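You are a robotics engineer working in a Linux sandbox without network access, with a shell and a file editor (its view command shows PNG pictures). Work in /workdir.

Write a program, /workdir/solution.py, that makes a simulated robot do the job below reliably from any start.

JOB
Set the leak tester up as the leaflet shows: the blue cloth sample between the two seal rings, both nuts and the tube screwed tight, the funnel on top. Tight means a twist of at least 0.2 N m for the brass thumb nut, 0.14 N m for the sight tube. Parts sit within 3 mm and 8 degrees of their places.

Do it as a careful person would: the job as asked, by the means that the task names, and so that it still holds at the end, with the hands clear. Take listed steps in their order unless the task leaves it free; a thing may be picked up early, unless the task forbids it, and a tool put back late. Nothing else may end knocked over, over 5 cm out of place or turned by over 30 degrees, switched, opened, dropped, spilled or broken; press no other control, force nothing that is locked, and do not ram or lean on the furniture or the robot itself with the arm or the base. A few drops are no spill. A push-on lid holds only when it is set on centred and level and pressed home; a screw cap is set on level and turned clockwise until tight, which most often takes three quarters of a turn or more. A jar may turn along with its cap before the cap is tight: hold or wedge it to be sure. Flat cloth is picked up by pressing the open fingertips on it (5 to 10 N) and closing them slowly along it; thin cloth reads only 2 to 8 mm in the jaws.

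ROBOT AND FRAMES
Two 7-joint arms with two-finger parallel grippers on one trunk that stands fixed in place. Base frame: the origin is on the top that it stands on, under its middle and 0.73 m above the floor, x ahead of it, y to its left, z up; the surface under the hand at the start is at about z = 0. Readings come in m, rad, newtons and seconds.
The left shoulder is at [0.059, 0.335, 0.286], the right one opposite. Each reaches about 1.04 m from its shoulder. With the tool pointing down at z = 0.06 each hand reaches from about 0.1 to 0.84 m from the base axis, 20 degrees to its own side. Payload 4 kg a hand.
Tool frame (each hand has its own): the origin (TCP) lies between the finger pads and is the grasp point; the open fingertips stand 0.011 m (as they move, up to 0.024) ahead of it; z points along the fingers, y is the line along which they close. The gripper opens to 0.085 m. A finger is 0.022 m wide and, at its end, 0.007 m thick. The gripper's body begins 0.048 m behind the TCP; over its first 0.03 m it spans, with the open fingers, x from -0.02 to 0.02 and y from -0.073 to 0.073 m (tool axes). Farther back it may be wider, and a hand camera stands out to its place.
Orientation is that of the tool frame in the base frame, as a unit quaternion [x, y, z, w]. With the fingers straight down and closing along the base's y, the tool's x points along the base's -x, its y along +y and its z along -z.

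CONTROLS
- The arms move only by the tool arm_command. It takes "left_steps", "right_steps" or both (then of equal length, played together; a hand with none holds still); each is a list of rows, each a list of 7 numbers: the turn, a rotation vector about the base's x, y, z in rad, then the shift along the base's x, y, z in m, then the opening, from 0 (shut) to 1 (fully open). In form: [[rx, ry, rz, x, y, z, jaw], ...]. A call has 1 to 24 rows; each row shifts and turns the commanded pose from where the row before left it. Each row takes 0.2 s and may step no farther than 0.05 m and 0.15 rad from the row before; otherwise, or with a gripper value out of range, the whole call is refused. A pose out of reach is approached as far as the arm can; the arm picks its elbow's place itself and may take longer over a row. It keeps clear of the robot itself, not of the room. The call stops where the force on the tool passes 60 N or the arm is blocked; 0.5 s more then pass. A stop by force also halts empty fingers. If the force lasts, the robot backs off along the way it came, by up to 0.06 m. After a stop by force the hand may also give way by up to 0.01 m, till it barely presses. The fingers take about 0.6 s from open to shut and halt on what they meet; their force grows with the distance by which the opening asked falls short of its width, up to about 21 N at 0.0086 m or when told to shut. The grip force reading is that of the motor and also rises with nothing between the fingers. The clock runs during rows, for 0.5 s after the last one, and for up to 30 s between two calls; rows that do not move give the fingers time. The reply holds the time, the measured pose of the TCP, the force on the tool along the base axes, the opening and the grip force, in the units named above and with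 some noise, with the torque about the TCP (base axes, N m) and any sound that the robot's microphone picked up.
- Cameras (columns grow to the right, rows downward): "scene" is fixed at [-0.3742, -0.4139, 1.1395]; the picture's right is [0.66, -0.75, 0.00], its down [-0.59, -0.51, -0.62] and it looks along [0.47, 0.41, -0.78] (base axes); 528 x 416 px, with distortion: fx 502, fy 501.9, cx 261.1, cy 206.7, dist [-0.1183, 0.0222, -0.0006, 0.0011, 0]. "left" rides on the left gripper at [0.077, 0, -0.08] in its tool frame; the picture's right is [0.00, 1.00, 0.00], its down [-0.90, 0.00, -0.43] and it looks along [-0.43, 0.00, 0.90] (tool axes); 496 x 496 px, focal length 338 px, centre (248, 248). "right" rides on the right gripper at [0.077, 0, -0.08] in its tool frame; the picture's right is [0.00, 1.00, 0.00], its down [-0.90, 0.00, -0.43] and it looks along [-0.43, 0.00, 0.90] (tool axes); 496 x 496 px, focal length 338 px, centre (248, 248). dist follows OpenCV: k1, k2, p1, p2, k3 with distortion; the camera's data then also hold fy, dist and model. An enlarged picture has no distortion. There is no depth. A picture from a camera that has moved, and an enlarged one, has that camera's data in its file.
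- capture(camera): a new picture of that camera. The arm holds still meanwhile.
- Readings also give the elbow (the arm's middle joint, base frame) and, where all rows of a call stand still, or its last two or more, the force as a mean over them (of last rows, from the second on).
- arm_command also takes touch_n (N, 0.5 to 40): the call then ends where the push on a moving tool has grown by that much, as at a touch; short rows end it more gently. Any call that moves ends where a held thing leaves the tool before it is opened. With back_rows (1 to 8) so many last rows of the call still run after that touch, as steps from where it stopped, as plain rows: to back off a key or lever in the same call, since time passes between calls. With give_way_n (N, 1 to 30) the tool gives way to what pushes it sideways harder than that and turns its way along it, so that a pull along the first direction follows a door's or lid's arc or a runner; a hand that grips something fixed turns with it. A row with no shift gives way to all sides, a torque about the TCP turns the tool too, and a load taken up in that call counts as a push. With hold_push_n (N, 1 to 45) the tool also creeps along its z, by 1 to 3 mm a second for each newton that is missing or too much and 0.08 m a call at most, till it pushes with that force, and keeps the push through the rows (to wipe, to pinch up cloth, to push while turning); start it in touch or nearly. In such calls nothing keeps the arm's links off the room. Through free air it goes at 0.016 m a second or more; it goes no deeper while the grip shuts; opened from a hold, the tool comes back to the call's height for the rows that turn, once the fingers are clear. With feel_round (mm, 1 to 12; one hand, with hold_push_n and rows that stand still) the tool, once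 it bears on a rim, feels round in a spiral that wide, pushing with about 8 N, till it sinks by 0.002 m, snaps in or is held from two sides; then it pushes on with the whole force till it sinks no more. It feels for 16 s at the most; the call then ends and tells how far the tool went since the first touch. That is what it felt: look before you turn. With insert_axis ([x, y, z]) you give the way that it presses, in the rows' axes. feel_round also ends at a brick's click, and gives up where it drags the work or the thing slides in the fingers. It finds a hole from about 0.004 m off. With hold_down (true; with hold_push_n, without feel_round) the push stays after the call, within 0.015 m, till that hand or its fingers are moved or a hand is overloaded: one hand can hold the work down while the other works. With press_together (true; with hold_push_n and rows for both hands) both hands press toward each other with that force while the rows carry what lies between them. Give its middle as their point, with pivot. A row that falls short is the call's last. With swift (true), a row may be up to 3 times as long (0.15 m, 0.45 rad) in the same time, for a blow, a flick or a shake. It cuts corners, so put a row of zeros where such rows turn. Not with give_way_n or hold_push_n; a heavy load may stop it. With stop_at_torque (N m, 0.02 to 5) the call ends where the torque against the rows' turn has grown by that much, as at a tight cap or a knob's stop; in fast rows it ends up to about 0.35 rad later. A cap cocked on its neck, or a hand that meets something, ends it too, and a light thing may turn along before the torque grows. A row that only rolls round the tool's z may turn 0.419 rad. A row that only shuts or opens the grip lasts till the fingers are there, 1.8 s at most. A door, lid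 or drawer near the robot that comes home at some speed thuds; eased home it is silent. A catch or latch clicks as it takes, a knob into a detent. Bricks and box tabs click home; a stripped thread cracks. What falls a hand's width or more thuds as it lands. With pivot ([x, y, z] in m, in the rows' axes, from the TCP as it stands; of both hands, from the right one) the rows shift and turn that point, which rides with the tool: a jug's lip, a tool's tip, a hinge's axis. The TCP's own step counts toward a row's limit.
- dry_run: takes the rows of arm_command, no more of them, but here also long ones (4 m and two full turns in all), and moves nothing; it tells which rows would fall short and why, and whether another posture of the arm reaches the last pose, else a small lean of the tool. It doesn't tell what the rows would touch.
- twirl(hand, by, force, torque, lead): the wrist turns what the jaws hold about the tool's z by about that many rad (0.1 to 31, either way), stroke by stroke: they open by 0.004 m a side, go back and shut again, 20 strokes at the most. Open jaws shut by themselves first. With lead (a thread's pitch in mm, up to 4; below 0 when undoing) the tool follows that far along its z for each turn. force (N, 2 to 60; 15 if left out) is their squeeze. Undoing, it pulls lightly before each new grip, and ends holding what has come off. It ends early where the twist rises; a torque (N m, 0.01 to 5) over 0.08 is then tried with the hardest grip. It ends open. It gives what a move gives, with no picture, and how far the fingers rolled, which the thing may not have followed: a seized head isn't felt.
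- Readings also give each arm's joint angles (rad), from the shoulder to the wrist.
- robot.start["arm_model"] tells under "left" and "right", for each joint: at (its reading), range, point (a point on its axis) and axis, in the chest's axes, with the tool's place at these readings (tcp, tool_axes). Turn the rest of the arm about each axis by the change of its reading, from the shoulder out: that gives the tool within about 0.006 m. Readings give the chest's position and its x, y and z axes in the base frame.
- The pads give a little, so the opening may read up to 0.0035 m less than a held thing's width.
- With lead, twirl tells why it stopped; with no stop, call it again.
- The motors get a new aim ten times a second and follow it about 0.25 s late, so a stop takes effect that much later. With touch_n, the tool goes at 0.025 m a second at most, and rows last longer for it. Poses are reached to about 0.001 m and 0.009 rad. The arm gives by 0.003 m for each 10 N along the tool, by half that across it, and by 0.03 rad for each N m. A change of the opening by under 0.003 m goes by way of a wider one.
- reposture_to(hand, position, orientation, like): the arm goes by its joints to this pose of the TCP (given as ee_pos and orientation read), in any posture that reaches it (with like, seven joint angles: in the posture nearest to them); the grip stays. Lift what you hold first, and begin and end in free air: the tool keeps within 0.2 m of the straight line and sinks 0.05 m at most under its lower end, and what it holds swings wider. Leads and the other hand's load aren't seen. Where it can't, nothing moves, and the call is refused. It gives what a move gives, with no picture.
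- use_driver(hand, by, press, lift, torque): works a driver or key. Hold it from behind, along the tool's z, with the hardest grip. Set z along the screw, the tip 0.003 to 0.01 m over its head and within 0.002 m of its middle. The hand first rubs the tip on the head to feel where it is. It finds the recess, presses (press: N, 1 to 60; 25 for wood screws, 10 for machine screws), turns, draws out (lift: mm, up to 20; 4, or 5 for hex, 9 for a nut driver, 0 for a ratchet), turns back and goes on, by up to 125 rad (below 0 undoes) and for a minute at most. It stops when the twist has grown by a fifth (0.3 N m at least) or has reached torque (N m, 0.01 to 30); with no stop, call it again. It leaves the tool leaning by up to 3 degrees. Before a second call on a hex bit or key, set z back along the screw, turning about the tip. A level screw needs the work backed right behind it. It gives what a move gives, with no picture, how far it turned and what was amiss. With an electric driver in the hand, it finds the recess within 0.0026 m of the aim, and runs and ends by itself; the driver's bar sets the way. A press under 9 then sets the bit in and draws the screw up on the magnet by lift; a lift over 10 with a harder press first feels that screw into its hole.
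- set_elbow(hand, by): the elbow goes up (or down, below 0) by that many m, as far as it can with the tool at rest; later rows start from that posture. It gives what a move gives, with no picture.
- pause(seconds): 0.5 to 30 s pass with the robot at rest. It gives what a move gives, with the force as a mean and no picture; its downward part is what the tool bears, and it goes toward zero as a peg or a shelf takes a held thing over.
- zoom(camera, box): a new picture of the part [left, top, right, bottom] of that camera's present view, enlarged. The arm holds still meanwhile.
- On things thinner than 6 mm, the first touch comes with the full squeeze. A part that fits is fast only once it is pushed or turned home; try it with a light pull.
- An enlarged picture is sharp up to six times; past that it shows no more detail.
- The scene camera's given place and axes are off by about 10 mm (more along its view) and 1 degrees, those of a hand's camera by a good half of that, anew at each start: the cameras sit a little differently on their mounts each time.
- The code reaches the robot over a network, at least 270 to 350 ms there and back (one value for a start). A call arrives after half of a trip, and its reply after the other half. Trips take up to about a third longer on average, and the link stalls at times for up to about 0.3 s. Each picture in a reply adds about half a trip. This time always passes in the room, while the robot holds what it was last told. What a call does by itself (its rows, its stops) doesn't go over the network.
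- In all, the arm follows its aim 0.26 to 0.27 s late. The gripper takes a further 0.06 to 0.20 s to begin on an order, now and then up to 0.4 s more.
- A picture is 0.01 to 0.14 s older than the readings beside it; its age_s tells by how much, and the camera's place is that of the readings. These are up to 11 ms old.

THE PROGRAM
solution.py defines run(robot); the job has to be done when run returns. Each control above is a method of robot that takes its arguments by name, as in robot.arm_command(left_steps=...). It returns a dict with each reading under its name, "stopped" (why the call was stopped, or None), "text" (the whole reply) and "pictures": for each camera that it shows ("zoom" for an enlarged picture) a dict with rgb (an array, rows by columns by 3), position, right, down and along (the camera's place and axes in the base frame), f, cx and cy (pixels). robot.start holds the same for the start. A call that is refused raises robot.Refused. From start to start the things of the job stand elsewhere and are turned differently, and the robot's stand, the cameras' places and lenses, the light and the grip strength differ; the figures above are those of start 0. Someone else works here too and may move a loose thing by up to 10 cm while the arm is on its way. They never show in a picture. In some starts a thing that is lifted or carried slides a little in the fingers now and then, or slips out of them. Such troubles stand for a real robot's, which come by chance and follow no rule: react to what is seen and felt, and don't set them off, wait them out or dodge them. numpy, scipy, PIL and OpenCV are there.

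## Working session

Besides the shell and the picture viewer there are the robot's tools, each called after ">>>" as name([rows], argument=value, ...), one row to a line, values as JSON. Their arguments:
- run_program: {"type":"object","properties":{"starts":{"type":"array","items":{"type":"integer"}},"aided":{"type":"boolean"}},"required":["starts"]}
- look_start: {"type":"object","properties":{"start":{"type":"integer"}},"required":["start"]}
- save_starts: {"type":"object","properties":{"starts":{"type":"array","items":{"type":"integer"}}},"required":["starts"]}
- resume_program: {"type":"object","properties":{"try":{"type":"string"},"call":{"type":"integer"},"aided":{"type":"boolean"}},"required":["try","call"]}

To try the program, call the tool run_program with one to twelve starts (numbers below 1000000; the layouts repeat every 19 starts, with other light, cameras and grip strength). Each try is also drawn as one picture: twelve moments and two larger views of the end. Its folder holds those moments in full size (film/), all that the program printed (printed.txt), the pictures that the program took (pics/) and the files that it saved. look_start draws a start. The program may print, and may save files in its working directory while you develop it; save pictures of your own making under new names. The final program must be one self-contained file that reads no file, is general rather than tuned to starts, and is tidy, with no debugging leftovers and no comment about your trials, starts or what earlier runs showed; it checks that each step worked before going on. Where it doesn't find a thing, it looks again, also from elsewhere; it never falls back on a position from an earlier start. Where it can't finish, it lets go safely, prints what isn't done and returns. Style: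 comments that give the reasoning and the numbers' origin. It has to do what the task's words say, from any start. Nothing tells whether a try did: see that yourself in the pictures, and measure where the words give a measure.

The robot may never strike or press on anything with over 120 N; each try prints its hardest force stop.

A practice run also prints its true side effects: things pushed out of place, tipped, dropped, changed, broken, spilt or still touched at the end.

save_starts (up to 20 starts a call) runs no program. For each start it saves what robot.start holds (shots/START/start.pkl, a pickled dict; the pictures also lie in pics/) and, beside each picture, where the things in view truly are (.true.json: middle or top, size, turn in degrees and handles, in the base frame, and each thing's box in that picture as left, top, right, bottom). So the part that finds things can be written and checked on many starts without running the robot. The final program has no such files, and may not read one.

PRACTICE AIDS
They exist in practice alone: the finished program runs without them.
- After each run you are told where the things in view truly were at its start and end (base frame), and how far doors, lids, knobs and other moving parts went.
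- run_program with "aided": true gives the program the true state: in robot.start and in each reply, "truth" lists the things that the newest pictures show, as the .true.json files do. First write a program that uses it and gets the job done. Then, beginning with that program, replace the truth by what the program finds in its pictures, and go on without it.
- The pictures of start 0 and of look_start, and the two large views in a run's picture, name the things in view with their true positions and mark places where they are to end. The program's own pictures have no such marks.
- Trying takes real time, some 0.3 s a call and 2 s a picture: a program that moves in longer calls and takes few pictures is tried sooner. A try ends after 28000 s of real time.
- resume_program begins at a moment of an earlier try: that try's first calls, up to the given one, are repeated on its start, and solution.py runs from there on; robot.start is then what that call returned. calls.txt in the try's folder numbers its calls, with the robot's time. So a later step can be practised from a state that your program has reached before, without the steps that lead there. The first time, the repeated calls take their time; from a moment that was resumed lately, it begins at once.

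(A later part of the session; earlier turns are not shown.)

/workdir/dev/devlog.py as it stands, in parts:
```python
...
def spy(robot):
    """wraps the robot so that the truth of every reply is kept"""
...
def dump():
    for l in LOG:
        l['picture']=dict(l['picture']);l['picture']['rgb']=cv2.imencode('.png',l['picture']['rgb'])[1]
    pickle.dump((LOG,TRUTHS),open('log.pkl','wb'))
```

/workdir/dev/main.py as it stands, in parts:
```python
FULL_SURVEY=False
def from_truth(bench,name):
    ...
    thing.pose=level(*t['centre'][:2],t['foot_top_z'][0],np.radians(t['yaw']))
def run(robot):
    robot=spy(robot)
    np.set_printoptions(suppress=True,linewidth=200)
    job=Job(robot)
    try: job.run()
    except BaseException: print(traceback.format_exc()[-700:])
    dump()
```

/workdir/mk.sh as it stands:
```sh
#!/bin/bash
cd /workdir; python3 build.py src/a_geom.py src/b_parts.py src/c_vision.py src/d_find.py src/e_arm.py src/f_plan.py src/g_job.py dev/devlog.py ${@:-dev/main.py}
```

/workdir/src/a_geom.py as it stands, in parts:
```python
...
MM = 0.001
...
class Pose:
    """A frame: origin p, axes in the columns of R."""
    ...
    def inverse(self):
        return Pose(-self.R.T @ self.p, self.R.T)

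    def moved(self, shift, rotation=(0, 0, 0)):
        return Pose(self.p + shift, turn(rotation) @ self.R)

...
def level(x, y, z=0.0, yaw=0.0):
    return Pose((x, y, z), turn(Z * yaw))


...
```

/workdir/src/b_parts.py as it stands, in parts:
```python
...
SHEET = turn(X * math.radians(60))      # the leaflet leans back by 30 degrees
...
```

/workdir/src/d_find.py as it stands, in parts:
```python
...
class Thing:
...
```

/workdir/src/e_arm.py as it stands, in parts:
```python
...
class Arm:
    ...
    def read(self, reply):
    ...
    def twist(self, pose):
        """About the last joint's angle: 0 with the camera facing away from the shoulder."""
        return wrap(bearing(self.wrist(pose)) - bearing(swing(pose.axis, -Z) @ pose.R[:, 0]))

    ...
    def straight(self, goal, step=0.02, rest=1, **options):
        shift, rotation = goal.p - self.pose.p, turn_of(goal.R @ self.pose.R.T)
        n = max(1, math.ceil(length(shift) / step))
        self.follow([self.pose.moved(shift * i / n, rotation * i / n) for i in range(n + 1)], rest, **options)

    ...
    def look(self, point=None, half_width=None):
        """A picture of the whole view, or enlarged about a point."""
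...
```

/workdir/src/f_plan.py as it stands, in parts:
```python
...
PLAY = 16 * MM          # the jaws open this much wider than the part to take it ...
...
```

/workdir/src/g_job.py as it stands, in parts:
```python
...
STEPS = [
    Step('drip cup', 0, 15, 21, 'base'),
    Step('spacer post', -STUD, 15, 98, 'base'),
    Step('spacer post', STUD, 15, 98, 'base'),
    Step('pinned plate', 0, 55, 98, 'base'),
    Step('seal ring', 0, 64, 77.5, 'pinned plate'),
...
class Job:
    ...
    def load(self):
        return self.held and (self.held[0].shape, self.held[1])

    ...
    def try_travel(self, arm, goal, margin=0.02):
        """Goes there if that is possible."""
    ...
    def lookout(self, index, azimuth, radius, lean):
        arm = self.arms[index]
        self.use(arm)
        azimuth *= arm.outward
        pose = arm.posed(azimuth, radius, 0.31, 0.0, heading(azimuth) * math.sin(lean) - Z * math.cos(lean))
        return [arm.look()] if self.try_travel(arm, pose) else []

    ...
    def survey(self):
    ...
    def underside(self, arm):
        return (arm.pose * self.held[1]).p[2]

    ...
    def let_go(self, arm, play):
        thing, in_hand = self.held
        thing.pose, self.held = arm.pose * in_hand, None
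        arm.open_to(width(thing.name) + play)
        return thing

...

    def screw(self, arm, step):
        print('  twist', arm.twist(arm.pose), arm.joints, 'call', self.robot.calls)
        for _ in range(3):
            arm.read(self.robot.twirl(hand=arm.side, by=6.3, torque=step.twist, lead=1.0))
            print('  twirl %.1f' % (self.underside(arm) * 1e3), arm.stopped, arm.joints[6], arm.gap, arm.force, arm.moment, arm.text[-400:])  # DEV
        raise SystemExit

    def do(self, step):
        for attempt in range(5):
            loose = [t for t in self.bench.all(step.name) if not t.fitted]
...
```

>>> run_program(starts=[2], aided=true)

```text
start 2: the program ran to its end; ended at 878 s after 411 calls; force stops 0; side effects: none; picture: runs/009_start2/film.png
truly, at the start (base frame, m): tester base middle [0.258, 0.151, 0.049], turned 46.0 degrees; drip cup middle [0.425, 0.483, 0.013], turned 86.0 degrees; spacer post middle [0.148, 0.306, 0.02], turned -164.0 degrees; spacer post middle [0.41, 0.125, 0.02], turned -141.0 degrees; pinned plate middle [0.324, 0.361, 0.011], turned 90.0 degrees; seal ring middle [0.16, -0.059, 0.019], turned -60.0 degrees; seal ring middle [0.23, -0.18, 0.019], turned -60.0 degrees; sample hoop middle [0.195, -0.119, 0.019], turned -60.0 degrees; socket plate middle [0.553, 0.551, 0.011], turned -142.0 degrees; funnel middle [0.282, -0.122, 0.034], turned -60.0 degrees; brass thumb nut middle [0.42, 0.242, 0.007], turned -9.0 degrees; brass thumb nut middle [0.428, 0.384, 0.007], turned -46.0 degrees; sight tube middle [0.215, -0.029, 0.078], turned 139.0 degrees; tester leaflet middle [0.569, 0.18, 0.133], turned -90.0 degrees; parts board middle [0.227, -0.101, 0.014], turned -60.0 degrees
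truly, at the end (base frame, m): tester base middle [0.258, 0.151, 0.049], turned 46.0 degrees; drip cup middle [0.257, 0.151, 0.028], turned 59.0 degrees; spacer post middle [0.3, 0.194, 0.035], turned -92.0 degrees; spacer post middle [0.216, 0.108, 0.035], turned -170.0 degrees; pinned plate middle [0.258, 0.151, 0.066], turned 45.0 degrees; sample hoop middle [0.258, 0.151, 0.071], turned -61.0 degrees; socket plate middle [0.258, 0.151, 0.089], turned -134.0 degrees; funnel middle [0.281, -0.122, 0.034], turned -60.0 degrees; brass thumb nut middle [0.216, 0.108, 0.098], turned -91.0 degrees; brass thumb nut middle [0.428, 0.384, 0.007], turned -46.0 degrees; sight tube middle [0.215, -0.029, 0.078], turned 139.0 degrees; parts board middle [0.226, -0.101, 0.014], turned -60.0 degrees; tester leaflet middle [0.569, 0.18, 0.133], turned -90.0 degrees
.06 0.11] [-0.     0.003 -0.   ] 0.77 free [0.6  0.06 0.32] [0.    0.003 0.   ] 0.76
  press 78.9 [-0.7 -0.2 -0.2] 18
  press 78.9 [-0.6  0.3  3.5] 4
  seated [ 0.25 -0.19  0.  ] 0.76
thumb nut left final effort 0.07 lean 0.0 tw -0.1 0.6 call 383
  found [-0.1  0.5  0. ] z 0.0 [ 0. -0.  1.] 0.72
  gap 26.9 off [-0.2 -0.9  0.8] [0.  0.6 0.3]
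  hold [-0.23  0.08 -0.32] [-0.   -0.01 -0.  ] 0.85 free [-0.6   0.09 -0.8 ] [ 0.001 -0.018  0.   ] 0.87
  tester [-0.01 -0.2   0.  ] -0.001 0.86
  press 93.6 [ 1.3 -0.7  3.7] 12
  twist 0.5961794065525914 [0.009, 0.73, -1.431, 2.283, 0.911, 0.991, -0.459] call 408
  twirl 92.5 None 2.393 0.0411 [ 0.4 -0.5 -0.2] [-0.02  0.    0.01] ht_contact_force: [-0.1, 0.6, 0.6]
right_mean force: [0.02, -0.05, 0.03]
right_moment: [0.02, 0.02, 0.03]
right_finger_gap: 0.0639
right_finger_force: 0.1
right_joint angles: [-0.332, -0.059, 0.646, 1.929, 0.038, 1.264, 0.965]
right_elbow: [0.038, -0.3299, 0.7044]
chest position: [0.0, -0.0001, 0.2858]
chest axes: [[1.0, 0.0, 0.0], [0.0, 1.0, 0.0], [0.0, 0.0, 1.0]]
fingers rolled: 6.301
strokes: 3
  twirl 91.4 None 2.524 0.0411 [0.1 0.3 0.5] [ 0.01  0.02 -0.01] _contact_force: [-0.1, 0.7, -0.7]
right_mean force: [-0.17, -0.1, 0.11]
right_moment: [0.03, 0.02, -0.02]
right_finger_gap: 0.0639
right_finger_force: 0.0
right_joint angles: [-0.332, -0.059, 0.646, 1.929, 0.038, 1.264, 0.965]
right_elbow: [0.038, -0.3299, 0.7044]
chest position: [0.0, -0.0001, 0.2858]
chest axes: [[1.0, 0.0, 0.0], [0.0, 1.0, 0.0], [0.0, 0.0, 1.0]]
fingers rolled: 6.301
strokes: 3
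  twirl 90.9 None 2.546 0.0411 [ 0.3 -0.4  0.1] [ 0.01 -0.01 -0.01] t_contact_force: [-0.6, 0.3, 0.3]
right_mean force: [0.13, 0.11, -0.12]
right_moment: [0.02, 0.01, -0.03]
right_finger_gap: 0.0639
right_finger_force: 0.1
right_joint angles: [-0.332, -0.059, 0.646, 1.929, 0.038, 1.264, 0.965]
right_elbow: [0.038, -0.3299, 0.7044]
chest position: [0.0, -0.0001, 0.2858]
chest axes: [[1.0, 0.0, 0.0], [0.0, 1.0, 0.0], [0.0, 0.0, 1.0]]
fingers rolled: 6.301
strokes: 3
Traceback (most recent call last):
  File "solution.py", line 1164, in run
    try: job.run()
         ~~~~~~~^^
  File "solution.py", line 1115, in run
    self.do(step)
    ~~~~~~~^^^^^^
  File "solution.py", line 1109, in do
    return self.fit(plan.arm, step, plan.end)
           ~~~~~~~~^^^^^^^^^^^^^^^^^^^^^^^^^^
  File "solution.py", line 1067, in fit
    self.screw(arm, step)
    ~~~~~~~~~~^^^^^^^^^^^
  File "solution.py", line 1087, in screw
    raise SystemExit
SystemExit
```

```bash
cd /workdir; cut -c1-260 $(ls -d runs/*|tail -1)/printed.txt
```

```text
calib left 8 [  3.1  -4.7   1.6  -5.    1.4 -12.4] [257.7 150.9   0. ] 0.81
calib right 7 [-2.2 -2.1 -5.8 17.  -8.1 -0.5] [257.8 151.    0. ] 0.85
drip cup left final effort 0.75 lean 0.0 tw -0.1 -0.8 call 48
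  found [ 0.4 -0.4  0. ] z 0.0 [-0. -0.  1.] 0.87
  gap 40.5 off [-0.3 -0.   0.4] [-0.2  0.1  1. ]
  hold [0.28 0.23 0.11] [-0.    -0.006  0.   ] 0.84 free [0.61 0.04 0.54] [-0.007 -0.007 -0.   ] 0.83
  tester [-0.35 -0.28  0.  ] -0.002 0.9
  press 15.0 [-0.7  0.1  6.3] 10
  seated [-0.22  0.17  0.  ] 0.78
spacer post left final effort 0.30 lean 0.0 tw 0.1 0.1 call 80
  found [ 0.4 -0.3  0. ] z 0.0 [-0.  0.  1.] 0.94
  gap 17.8 off [ 0.6  0.  -0.2] [-0.8 -1.4  0.1]
  hold [-0.25 -0.05  0.11] [ 0.    -0.011 -0.   ] 0.83 free [-0.11 -0.12  0.31] [-0.007 -0.012 -0.   ] 0.88
  tester [0.4  0.13 0.  ] 0.002 0.76
  press 71.9 [ 0.8 -0.4 -0.5] 24
  press 42.3 [ 0.4  0.4 -0.6] 24
  press 16.4 [ 0.1 -0.4  0.4] 21
  press 15.1 [-0.3 -0.5  4.5] 4
  seated [ 0.38 -0.37  0.  ] 0.92
spacer post right [0.195 0.275 0.   ] effort 3.78 lean 0.2 tw 1.6 0.3 call 112
  found [-0.3  0.3  0. ] z 0.0 [ 0. -0.  1.] 0.79
  gap 17.9 off [0.3 0.7 0.7] [-0.5  0.1 -0.4]
  hold [-0.76  0.07  0.15] [ 0.    -0.016  0.   ] 0.87 free [-1.16  0.01 -0.46] [ 0.002 -0.027  0.   ] 0.78
  press -0.6 [-1.1 -1.   4.5] 7
spacer post right final effort 0.08 lean 0.0 tw 0.0 -0.2 call 140
  found [0.4 0.8 0. ] z 0.0 [0. 0. 1.] 0.75
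  gap 17.5 off [ 0.2 -0.   0.4] [0.3 0.2 0. ]
  hold [-0.82 -0.11  0.21] [-0.    -0.017 -0.   ] 0.77 free [ 0.14 -0.06  2.01] [-0.    -0.007  0.   ] 0.83
  tester [ 0.3  -0.09  0.  ] 0.002 0.82
  press 66.6 [-1.5 -2.9  1.3] 24
  press 48.2 [-1.6 -2.6  1. ] 24
  press 29.5 [-1.3 -3.6  0.9] 24
  press 19.3 [-1.9 -2.9  1.3] 13
  press 14.8 [-2.8 -1.9  1.3] 6
  seated [0.08 0.48 0.  ] 0.91
pinned plate right [0.22  0.325 0.   ] effort 3.36 lean -0.2 tw -0.4 -0.3 call 172
  found [ 0.4 -0.2  0. ] z 0.0 [-0.  0.  1.] 0.85
  gap 55.9 off [-0.2 -0.1  0.1] [ 0.9 -0.3  0.7]
  hold [ 0.03 -0.   -0.24] [-0.  0. -0.] 0.9 free [ 0.01 -0.02 -0.37] [-0.001  0.001  0.002] 0.91
  press 0.2 [-0.7  0.7  2. ] 7
pinned plate right final effort 0.06 lean 0.0 tw -0.2 0.4 call 189
  found [0.1 0.1 0. ] z 0.0 [-0. -0.  1.] 0.83
  gap 56.0 off [-0.1 -0.2  0.3] [0.7 0.3 2.9]
  tester [-0.27 -0.04  0.  ] -0.002 0.79
  hold [-0.3  -0.02 -0.14] [0.    0.009 0.   ] 0.89 free [-0.41 -0.06 -0.34] [-0.002  0.011 -0.001] 0.87
  press 61.0 [ 0.6 -0.8  0.1] 24
  press 55.4 [-0.7 -0.4  3.5] 7
  seated [-0.09  0.27  0.  ] 0.84
seal ring left final effort 0.79 lean 0.0 tw 0.3 0.0 call 223
  found [ 0.  -0.6  0. ] z 16.0 [-0.  0.  1.] 0.75
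  gap 43.9 off [-0.4 -0.1  0.3] [ 0.1 -0.2 -0.7]
  hold [-0.35  0.06  0.19] [ 0.     0.004 -0.   ] 0.66 free [0.3  0.06 0.94] [-0.017 -0.001  0.   ] 0.8
  tester [-0.01  0.08  0.  ] -0.005 0.84
  press 64.1 [ 0.1 -0.2 -0.3] 14
  press 63.9 [0.5 0.5 3.9] 4
  seated [ 0.19 -0.83  0.  ] 0.95
sample hoop left final effort 0.37 lean 0.0 tw -0.5 0.0 call 262
  found [-0.2 -0.6  0. ] z 16.0 [0. 0. 1.] 1.0
  gap 43.6 off [-0.4 -0.4  0. ] [-0.2  1.3  0. ]
  hold [-0.03  0.04  0.13] [ 0.     0.008 -0.   ] 0.81 free [0.04 0.   0.26] [-0.011  0.01  -0.   ] 0.82
  tester [-0.06 -0.09  0.  ] 0.000 0.82
  press 68.9 [-0.1  0.5  6.9] 11
  seated [0.14 0.31 0.  ] 0.97
seal ring left [0.345 0.025 0.   ] effort 3.81 lean 0.2 tw 0.4 0.2 call 293
  found [-0.1  0.2  0. ] z 16.0 [0. 0. 1.] 0.9
  gap 43.7 off [ 0.2 -0.3  0.2] [-0.5  0.4 -0.1]
  hold [-0.38  0.09  0.2 ] [-0.     0.005  0.   ] 0.89 free [-0.23  0.06  0.31] [-0.019  0.008 -0.   ] 0.92
  press 0.3 [0.3 0.3 2.5] 7
seal ring left final effort 0.28 lean 0.0 tw -0.0 0.0 call 315
  found [ 0.3 -0.4  0. ] z 0.0 [0. 0. 1.] 0.96
  gap 44.2 off [ 0.2 -0.7 -0.7] [-0.7  0.8  2.3]
  hold [-0.89  0.14  0.24] [0.    0.005 0.   ] 0.78 free [-0.58  0.15  0.61] [ 0.011 -0.    -0.   ] 0.82
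  tester [ 0.23 -0.23  0.  ] -0.000 0.79
  press 73.7 [-0.4  0.4  6.3] 8
  seated [ 0.63 -0.7   0.  ] 0.92
socket plate left final effort 0.32 lean 0.0 tw -0.3 -1.5 call 348
  found [-0.5  0.1  0. ] z 0.0 [-0. -0.  1.] 0.73
  gap 56.2 off [-0.1 -0.3  0.4] [0.9 0.1 0.3]
  tester [-0.19  0.59  0.  ] 0.003 0.83
  hold [0.31 0.06 0.11] [-0.     0.003 -0.   ] 0.77 free [0.6  0.06 0.32] [0.    0.003 0.   ] 0.76
  press 78.9 [-0.7 -0.2 -0.2] 18
  press 78.9 [-0.6  0.3  3.5] 4
  seated [ 0.25 -0.19  0.  ] 0.76
thumb nut left final effort 0.07 lean 0.0 tw -0.1 0.6 call 383
  found [-0.1  0.5  0. ] z 0.0 [ 0. -0.  1.] 0.72
  gap 26.9 off [-0.2 -0.9  0.8] [0.  0.6 0.3]
  hold [-0.23  0.08 -0.32] [-0.   -0.01 -0.  ] 0.85 free [-0.6   0.09 -0.8 ] [ 0.001 -0.018  0.   ] 0.87
  tester [-0.01 -0.2   0.  ] -0.001 0.86
  press 93.6 [ 1.3 -0.7  3.7] 12
  twist 0.5961794065525914 [0.009, 0.73, -1.431, 2.283, 0.911, 0.991, -0.459] call 408
  twirl 92.5 None 2.393 0.0411 [ 0.4 -0.5 -0.2] [-0.02  0.    0.01] ht_contact_force: [-0.1, 0.6, 0.6]
right_mean force: [0.02, -0.05, 0.03]
right_moment: [0.02, 0.02, 0.03]
right_finger_gap: 0.0639
right_finger_force: 0.1
right_joint angles: [-0.332, -0.059, 0.646, 1.929, 0.038, 1.264, 0.965]
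right_elbow: [0.038, -0.3299, 0.7044]
chest position: [0.0, -0.0001, 0.2858]
chest axes: [[1.0, 0.0, 0.0], [0.0, 1.0, 0.0], [0.0, 0.0, 1.0]]
fingers rolled: 6.301
strokes: 3
  twirl 91.4 None 2.524 0.0411 [0.1 0.3 0.5] [ 0.01  0.02 -0.01] _contact_force: [-0.1, 0.7, -0.7]
right_mean force: [-0.17, -0.1, 0.11]
right_moment: [0.03, 0.02, -0.02]
right_finger_gap: 0.0639
right_finger_force: 0.0
right_joint angles: [-0.332, -0.059, 0.646, 1.929, 0.038, 1.264, 0.965]
right_elbow: [0.038, -0.3299, 0.7044]
chest position: [0.0, -0.0001, 0.2858]
chest axes: [[1.0, 0.0, 0.0], [0.0, 1.0, 0.0], [0.0, 0.0, 1.0]]
fingers rolled: 6.301
strokes: 3
  twirl 90.9 None 2.546 0.0411 [ 0.3 -0.4  0.1] [ 0.01 -0.01 -0.01] t_contact_force: [-0.6, 0.3, 0.3]
right_mean force: [0.13, 0.11, -0.12]
right_moment: [0.02, 0.01, -0.03]
right_finger_gap: 0.0639
right_finger_force: 0.1
right_joint angles: [-0.332, -0.059, 0.646, 1.929, 0.038, 1.264, 0.965]
right_elbow: [0.038, -0.3299, 0.7044]
chest position: [0.0, -0.0001, 0.2858]
chest axes: [[1.0, 0.0, 0.0], [0.0, 1.0, 0.0], [0.0, 0.0, 1.0]]
fingers rolled: 6.301
strokes: 3
Traceback (most recent call last):
  File "solution.py", line 1164, in run
    try: job.run()
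         ~~~~~~~^^
  File "solution.py", line 1115, in run
    self.do(step)
    ~~~~~~~^^^^^^
  File "solution.py", line 1109, in do
    return self.fit(plan.arm, step, plan.end)
           ~~~~~~~~^^^^^^^^^^^^^^^^^^^^^^^^^^
  File "solution.py", line 1067, in fit
    self.screw(arm, step)
    ~~~~~~~~~~^^^^^^^^^^^
  File "solution.py", line 1087, in screw
    raise SystemExit
SystemExit
```

```bash
cd /workdir
cat > dev/r1.py <<'EOF'
exec(open('/workdir/dev/main.py').read().split('def run(robot)')[0]) if False else None
EOF
python3 - <<'EOF'
import pickle,re
st=pickle.load(open('shots/2/start.pkl','rb'))
main=open('dev/main.py').read().split('def run(robot)')[0]
main+=f'''
MODEL={st['arm_model']!r}
def run(robot):
    print(robot.start.keys())
    robot.start.setdefault('arm_model',MODEL)
    robot.start['pictures']={{s:dict(rgb=np.zeros((496,496,3)),f=337.7,cx=248,cy=248) for s in('left','right')}}
    robot=spy(robot)
    np.set_printoptions(suppress=True,linewidth=200)
    job=Job(robot);L,R=job.arms
    L.mount[:]=np.array([3.1,-4.7,1.6,-5.,1.4,-12.4])/1e3;R.mount[:]=np.array([-2.2,-2.1,-5.8,17.,-8.1,-0.5])/1e3
    R.parked=True;R.jaw=.75
    B=level(.2578,.151,0,np.radians(46))
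    job.bench.things+=[Thing('base',B),Thing('leaflet',level(.569,.18,0,np.radians(-90))*Pose((0,-.0988,0),SHEET)),Thing('parts board',level(.226,-.101,0,np.radians(-60))),
       Thing('funnel',level(.2815,-.122,.012)),Thing('sight tube',level(.215,-.029,.008)),Thing('thumb nut',level(.428,.384))]
    for s in STEPS[:9]:
        t=Thing(s.name,B*level(s.x*MM,0,s.seat*MM));t.fitted=True;job.bench.things.append(t)
    try:
        L.jaw=0;job.held=t,L.pose.inverse()*level(*L.pose.p[:2],.0936);t.fitted=False
        job.screw(L,STEPS[8])
        job.let_go(L,PLAY);t.fitted=True;L.straight(L.pose.moved(Z*.06));L.look(t.middle,.03)
        for s in STEPS[9:]: job.do(s)
    except BaseException: print(traceback.format_exc()[-700:])
    dump()
'''
open('dev/r1.py','w').write(main)
s=open('src/g_job.py').read()
a=s.index("    def screw(");b=s.index("    def do(")
s=s[:a]+'''    def screw(self, arm, step):
        print('  twist', arm.twist(arm.pose), arm.joints, 'call', self.robot.calls)
        for _ in range(4):
            r = self.robot.twirl(hand=arm.side, by=31 if step.name == 'thumb nut' else 6.3, torque=step.twist, lead=1.0 if step.name == 'thumb nut' else 2.0)
            arm.read(r)
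            print('  twirl %.1f' % (self.underside(arm) * 1e3), arm.pose.p, arm.stopped, arm.joints[6], arm.gap, arm.force, arm.moment, r['clock'], arm.text.split('chest axes')[-1][55:], [k for k in r if not k.startswith(('left', 'right', 'chest'))])  # DEV
            if arm.stopped: break

'''+s[b:]
open('src/g_job.py','w').write(s)
EOF
./mk.sh dev/r1.py
```

```text
(no output)
```

>>> resume_program(try="009_start2", call=408, aided=true)

```text
start 2: the program ran to its end; ended at 1143 s after 93 calls; force stops 0; side effects: none; picture: runs/010_start2/film.png
truly, at the start (base frame, m): tester base middle [0.258, 0.151, 0.049], turned 46.0 degrees; drip cup middle [0.425, 0.483, 0.013], turned 86.0 degrees; spacer post middle [0.148, 0.306, 0.02], turned -164.0 degrees; spacer post middle [0.41, 0.125, 0.02], turned -141.0 degrees; pinned plate middle [0.324, 0.361, 0.011], turned 90.0 degrees; seal ring middle [0.16, -0.059, 0.019], turned -60.0 degrees; seal ring middle [0.23, -0.18, 0.019], turned -60.0 degrees; sample hoop middle [0.195, -0.119, 0.019], turned -60.0 degrees; socket plate middle [0.553, 0.551, 0.011], turned -142.0 degrees; funnel middle [0.282, -0.122, 0.034], turned -60.0 degrees; brass thumb nut middle [0.42, 0.242, 0.007], turned -9.0 degrees; brass thumb nut middle [0.428, 0.384, 0.007], turned -46.0 degrees; sight tube middle [0.215, -0.029, 0.078], turned 139.0 degrees; tester leaflet middle [0.569, 0.18, 0.133], turned -90.0 degrees; parts board middle [0.227, -0.101, 0.014], turned -60.0 degrees
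truly, at the end (base frame, m): tester base middle [0.258, 0.151, 0.049], turned 46.0 degrees; drip cup middle [0.258, 0.151, 0.028], turned 59.0 degrees; spacer post middle [0.362, 0.224, 0.009], turned -80.0 degrees; spacer post middle [0.216, 0.108, 0.035], turned -171.0 degrees; pinned plate middle [0.324, 0.362, 0.011], turned 90.0 degrees; seal ring middle [0.16, -0.059, 0.019], turned -60.0 degrees; seal ring middle [0.23, -0.18, 0.019], turned -60.0 degrees; sample hoop middle [0.195, -0.119, 0.019], turned -60.0 degrees; socket plate middle [0.553, 0.551, 0.011], turned -142.0 degrees; funnel middle [0.259, 0.15, 0.165], turned -40.0 degrees; brass thumb nut middle [0.42, 0.242, 0.007], turned -9.0 degrees; brass thumb nut middle [0.3, 0.194, 0.095], turned -76.0 degrees; sight tube middle [0.259, 0.15, 0.089], turned -98.0 degrees; tester leaflet middle [0.569, 0.18, 0.133], turned -90.0 degrees; parts board middle [0.227, -0.101, 0.014], turned -60.0 degrees
 tw -0.4 -0.5 call 4
  found [0.6 0.2 0. ] z 0.0 [0. 0. 1.] 0.71
  gap 26.3 off [-0.1  0.2  0.4] [-0.2  0.1  0.4]
  hold [-0.6   0.12 -0.36] [-0.    -0.023 -0.   ] 0.89 free [-0.86  0.11 -0.77] [-0.003 -0.031  0.   ] 0.93
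  tester [-0.34 -0.42  0.  ] -0.006 0.39
  press 93.5 [-1.9  1.2  3.7] 12
  twist -0.5264673428155682 [-0.339, 0.506, -1.117, 2.267, 0.653, 0.768, -1.25] call 24
  twirl 91.5 [0.3    0.1944 0.1205] None 3.063 0.0393 [-0.3  0.2  0.6] [-0.02  0.   -0.02] 890.1 ingers rolled: 17.453
strokes: 6 ['stopped', 'text', 'clock', 'fingers rolled', 'strokes', 'truth', 'pictures']
  twirl 90.5 [0.3    0.1933 0.1194] None 3.061 0.0393 [ 0.6 -0.1  0.7] [ 0.01 -0.03 -0.02] 950.7 ingers rolled: 12.566
strokes: 5 ['stopped', 'text', 'clock', 'fingers rolled', 'strokes', 'truth', 'pictures']
  twirl 89.2 [0.3002 0.1939 0.1181] the twist at the wrist rose to the torque asked for 0.984 0.0393 [-0.1  0.3  0.8] [ 0.01  0.04 -0.02] 1002.2 ingers rolled: 7.4
strokes: 5
stopped: the twist at the wrist rose to the torque asked for ['stopped', 'text', 'clock', 'fingers rolled', 'strokes', 'truth', 'pictures']
  seated [0.24 0.47 0.  ] 0.74
sight tube left final effort 0.01 lean 0.0 tw -0.1 0.0 call 30
  found [ 0. -0.  0.] z 8.0 [-0. -0.  1.] 0.86
  gap 29.2 off [-0.1  0.1 -0.1] [-0.7  0.6 -0.5]
  hold [-0.45  0.04  0.06] [-0.     0.009 -0.   ] 0.87 free [-0.45 -0.09  0.15] [-0.003  0.01   0.   ] 0.9
  tester [0.53 0.48 0.  ] -0.002 0.3
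  press 84.3 [ 0.3  0.  -1.2] 13
  press 78.9 [ 0.4  0.5 -0.2] 4
  press 73.0 [-0.1  0.4 -1.4] 4
  press 67.2 [ 0.4  0.7 -0.6] 4
  press 62.6 [ 0.6  0.  -0.2] 4
  twist 0.035810572229635795 [0.148, 0.098, -0.62, 2.204, 0.075, 0.852, -0.044] call 60
  twirl 57.7 [0.2592 0.1518 0.1859] the grip shut on nothing 0.866 0.0003 [ 0.1 -0.6 -0.6] [ 0.01 -0.03  0.02] 1083.8 ingers rolled: 4.363
strokes: 2
stopped: the grip shut on nothing ['stopped', 'text', 'clock', 'fingers rolled', 'strokes', 'truth', 'pictures']
  seated [ 0.88 -0.16  0.  ] 0.38
funnel left final effort 0.01 lean 0.0 tw -0.1 0.0 call 64
  found [-0.   0.4  0. ] z 12.0 [-0.  0.  1.] 0.98
  gap 56.0 off [ 0.1 -0.4 -0.2] [-0.4  0.2  1.3]
  hold [ 1.11  0.08 -0.04] [-0.     0.002  0.   ] 0.96 free [ 1.18 -0.08  0.01] [-0.005  0.001 -0.   ] 0.95
  tester [-0.18 -0.78  0.  ] 0.001 0.41
  press 209.2 [ 0.2 -0.1 -0.3] 16
  press 202.3 [-0.1 -0.2 -0.3] 4
  press 196.8 [ 0.6 -0.3  0.8] 4
  press 191.0 [-0.5 -0.4 -0.6] 4
  press 185.5 [0.1 0.7 0.1] 4
  seated [-0.14 -0.37  0.  ] 0.1
```

```bash
cd /workdir; cut -c1-460 $(ls -d runs/*|tail -1)/printed.txt | head -40
```

```text
dict_keys(['stopped', 'text', 'clock', 'left_ee_pos', 'left_orientation', 'left_contact_force', 'left_mean force', 'left_moment', 'left_finger_gap', 'left_finger_force', 'left_joint angles', 'left_elbow', 'right_ee_pos', 'right_orientation', 'right_contact_force', 'right_mean force', 'right_moment', 'right_finger_gap', 'right_finger_force', 'right_joint angles', 'right_elbow', "left joints allow a turn about the tool's z of", 'chest position', 'chest axes'
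  twist 0.5904486957887651 [-0.108, 0.668, -1.599, 2.197, 0.759, 1.121, -0.34] call 0
  twirl 93.7 [0.2153 0.1072 0.1742] the jaws are shut, and hold nothing -0.34 0.0001 [ 0.1 -0.8 -0.1] [ 0.   -0.02 -0.02] 781.9 ingers rolled: 0.0
strokes: 0
stopped: the jaws are shut, and hold nothing ['stopped', 'text', 'clock', 'fingers rolled', 'strokes', 'truth', 'pictures']
thumb nut left final effort 0.10 lean 0.0 tw -0.4 -0.5 call 4
  found [0.6 0.2 0. ] z 0.0 [0. 0. 1.] 0.71
  gap 26.3 off [-0.1  0.2  0.4] [-0.2  0.1  0.4]
  hold [-0.6   0.12 -0.36] [-0.    -0.023 -0.   ] 0.89 free [-0.86  0.11 -0.77] [-0.003 -0.031  0.   ] 0.93
  tester [-0.34 -0.42  0.  ] -0.006 0.39
  press 93.5 [-1.9  1.2  3.7] 12
  twist -0.5264673428155682 [-0.339, 0.506, -1.117, 2.267, 0.653, 0.768, -1.25] call 24
  twirl 91.5 [0.3    0.1944 0.1205] None 3.063 0.0393 [-0.3  0.2  0.6] [-0.02  0.   -0.02] 890.1 ingers rolled: 17.453
strokes: 6 ['stopped', 'text', 'clock', 'fingers rolled', 'strokes', 'truth', 'pictures']
  twirl 90.5 [0.3    0.1933 0.1194] None 3.061 0.0393 [ 0.6 -0.1  0.7] [ 0.01 -0.03 -0.02] 950.7 ingers rolled: 12.566
strokes: 5 ['stopped', 'text', 'clock', 'fingers rolled', 'strokes', 'truth', 'pictures']
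  twirl 89.2 [0.3002 0.1939 0.1181] the twist at the wrist rose to the torque asked for 0.984 0.0393 [-0.1  0.3  0.8] [ 0.01  0.04 -0.02] 1002.2 ingers rolled: 7.4
strokes: 5
stopped: the twist at the wrist rose to the torque asked for ['stopped', 'text', 'clock', 'fingers rolled', 'strokes', 'truth', 'pictures']
  seated [0.24 0.47 0.  ] 0.74
sight tube left final effort 0.01 lean 0.0 tw -0.1 0.0 call 30
  found [ 0. -0.  0.] z 8.0 [-0. -0.  1.] 0.86
  gap 29.2 off [-0.1  0.1 -0.1] [-0.7  0.6 -0.5]
  hold [-0.45  0.04  0.06] [-0.     0.009 -0.   ] 0.87 free [-0.45 -0.09  0.15] [-0.003  0.01   0.   ] 0.9
  tester [0.53 0.48 0.  ] -0.002 0.3
  press 84.3 [ 0.3  0.  -1.2] 13
  press 78.9 [ 0.4  0.5 -0.2] 4
  press 73.0 [-0.1  0.4 -1.4] 4
  press 67.2 [ 0.4  0.7 -0.6] 4
  press 62.6 [ 0.6  0.  -0.2] 4
  twist 0.035810572229635795 [0.148, 0.098, -0.62, 2.204, 0.075, 0.852, -0.044] call 60
  twirl 57.7 [0.2592 0.1518 0.1859] the grip shut on nothing 0.866 0.0003 [ 0.1 -0.6 -0.6] [ 0.01 -0.03  0.02] 1083.8 ingers rolled: 4.363
strokes: 2
stopped: the grip shut on nothing ['stopped', 'text', 'clock', 'fingers rolled', 'strokes', 'truth', 'pictures']
  seated [ 0.88 -0.16  0.  ] 0.38
funnel left final effort 0.01 lean 0.0 tw -0.1 0.0 call 64
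  found [-0.   0.4  0. ] z 12.0 [-0.  0.  1.] 0.98
  gap 56.0 off [ 0.1 -0.4 -0.2] [-0.4  0.2  1.3]
  hold [ 1.11  0.08 -0.04] [-0.     0.002  0.   ] 0.96 free [ 1.18 -0.08  0.01] [-0.005  0.001 -0.   ] 0.95
  tester [-0.18 -0.78  0.  ] 0.001 0.41
```

```bash
cd /workdir
python3 - <<'EOF'
main=open('dev/main.py').read().replace('FULL_SURVEY=False','FULL_SURVEY=True').replace('job.run()','job.survey()')
open('dev/sv.py','w').write(main)
s=open('src/g_job.py').read()
s=s.replace("        return [arm.look()] if self.try_travel(arm, pose) else []","""        if not self.try_travel(arm, pose):
            print('no lookout', index, azimuth)  # DEV
            return []
        if arm.elbow[2] < 0.6: print('ELBOW', index, azimuth, arm.elbow, arm.joints)  # DEV
        return [arm.look()]""")
open('src/g_job.py','w').write(s)
EOF
./mk.sh dev/sv.py
```

```text
(no output)
```

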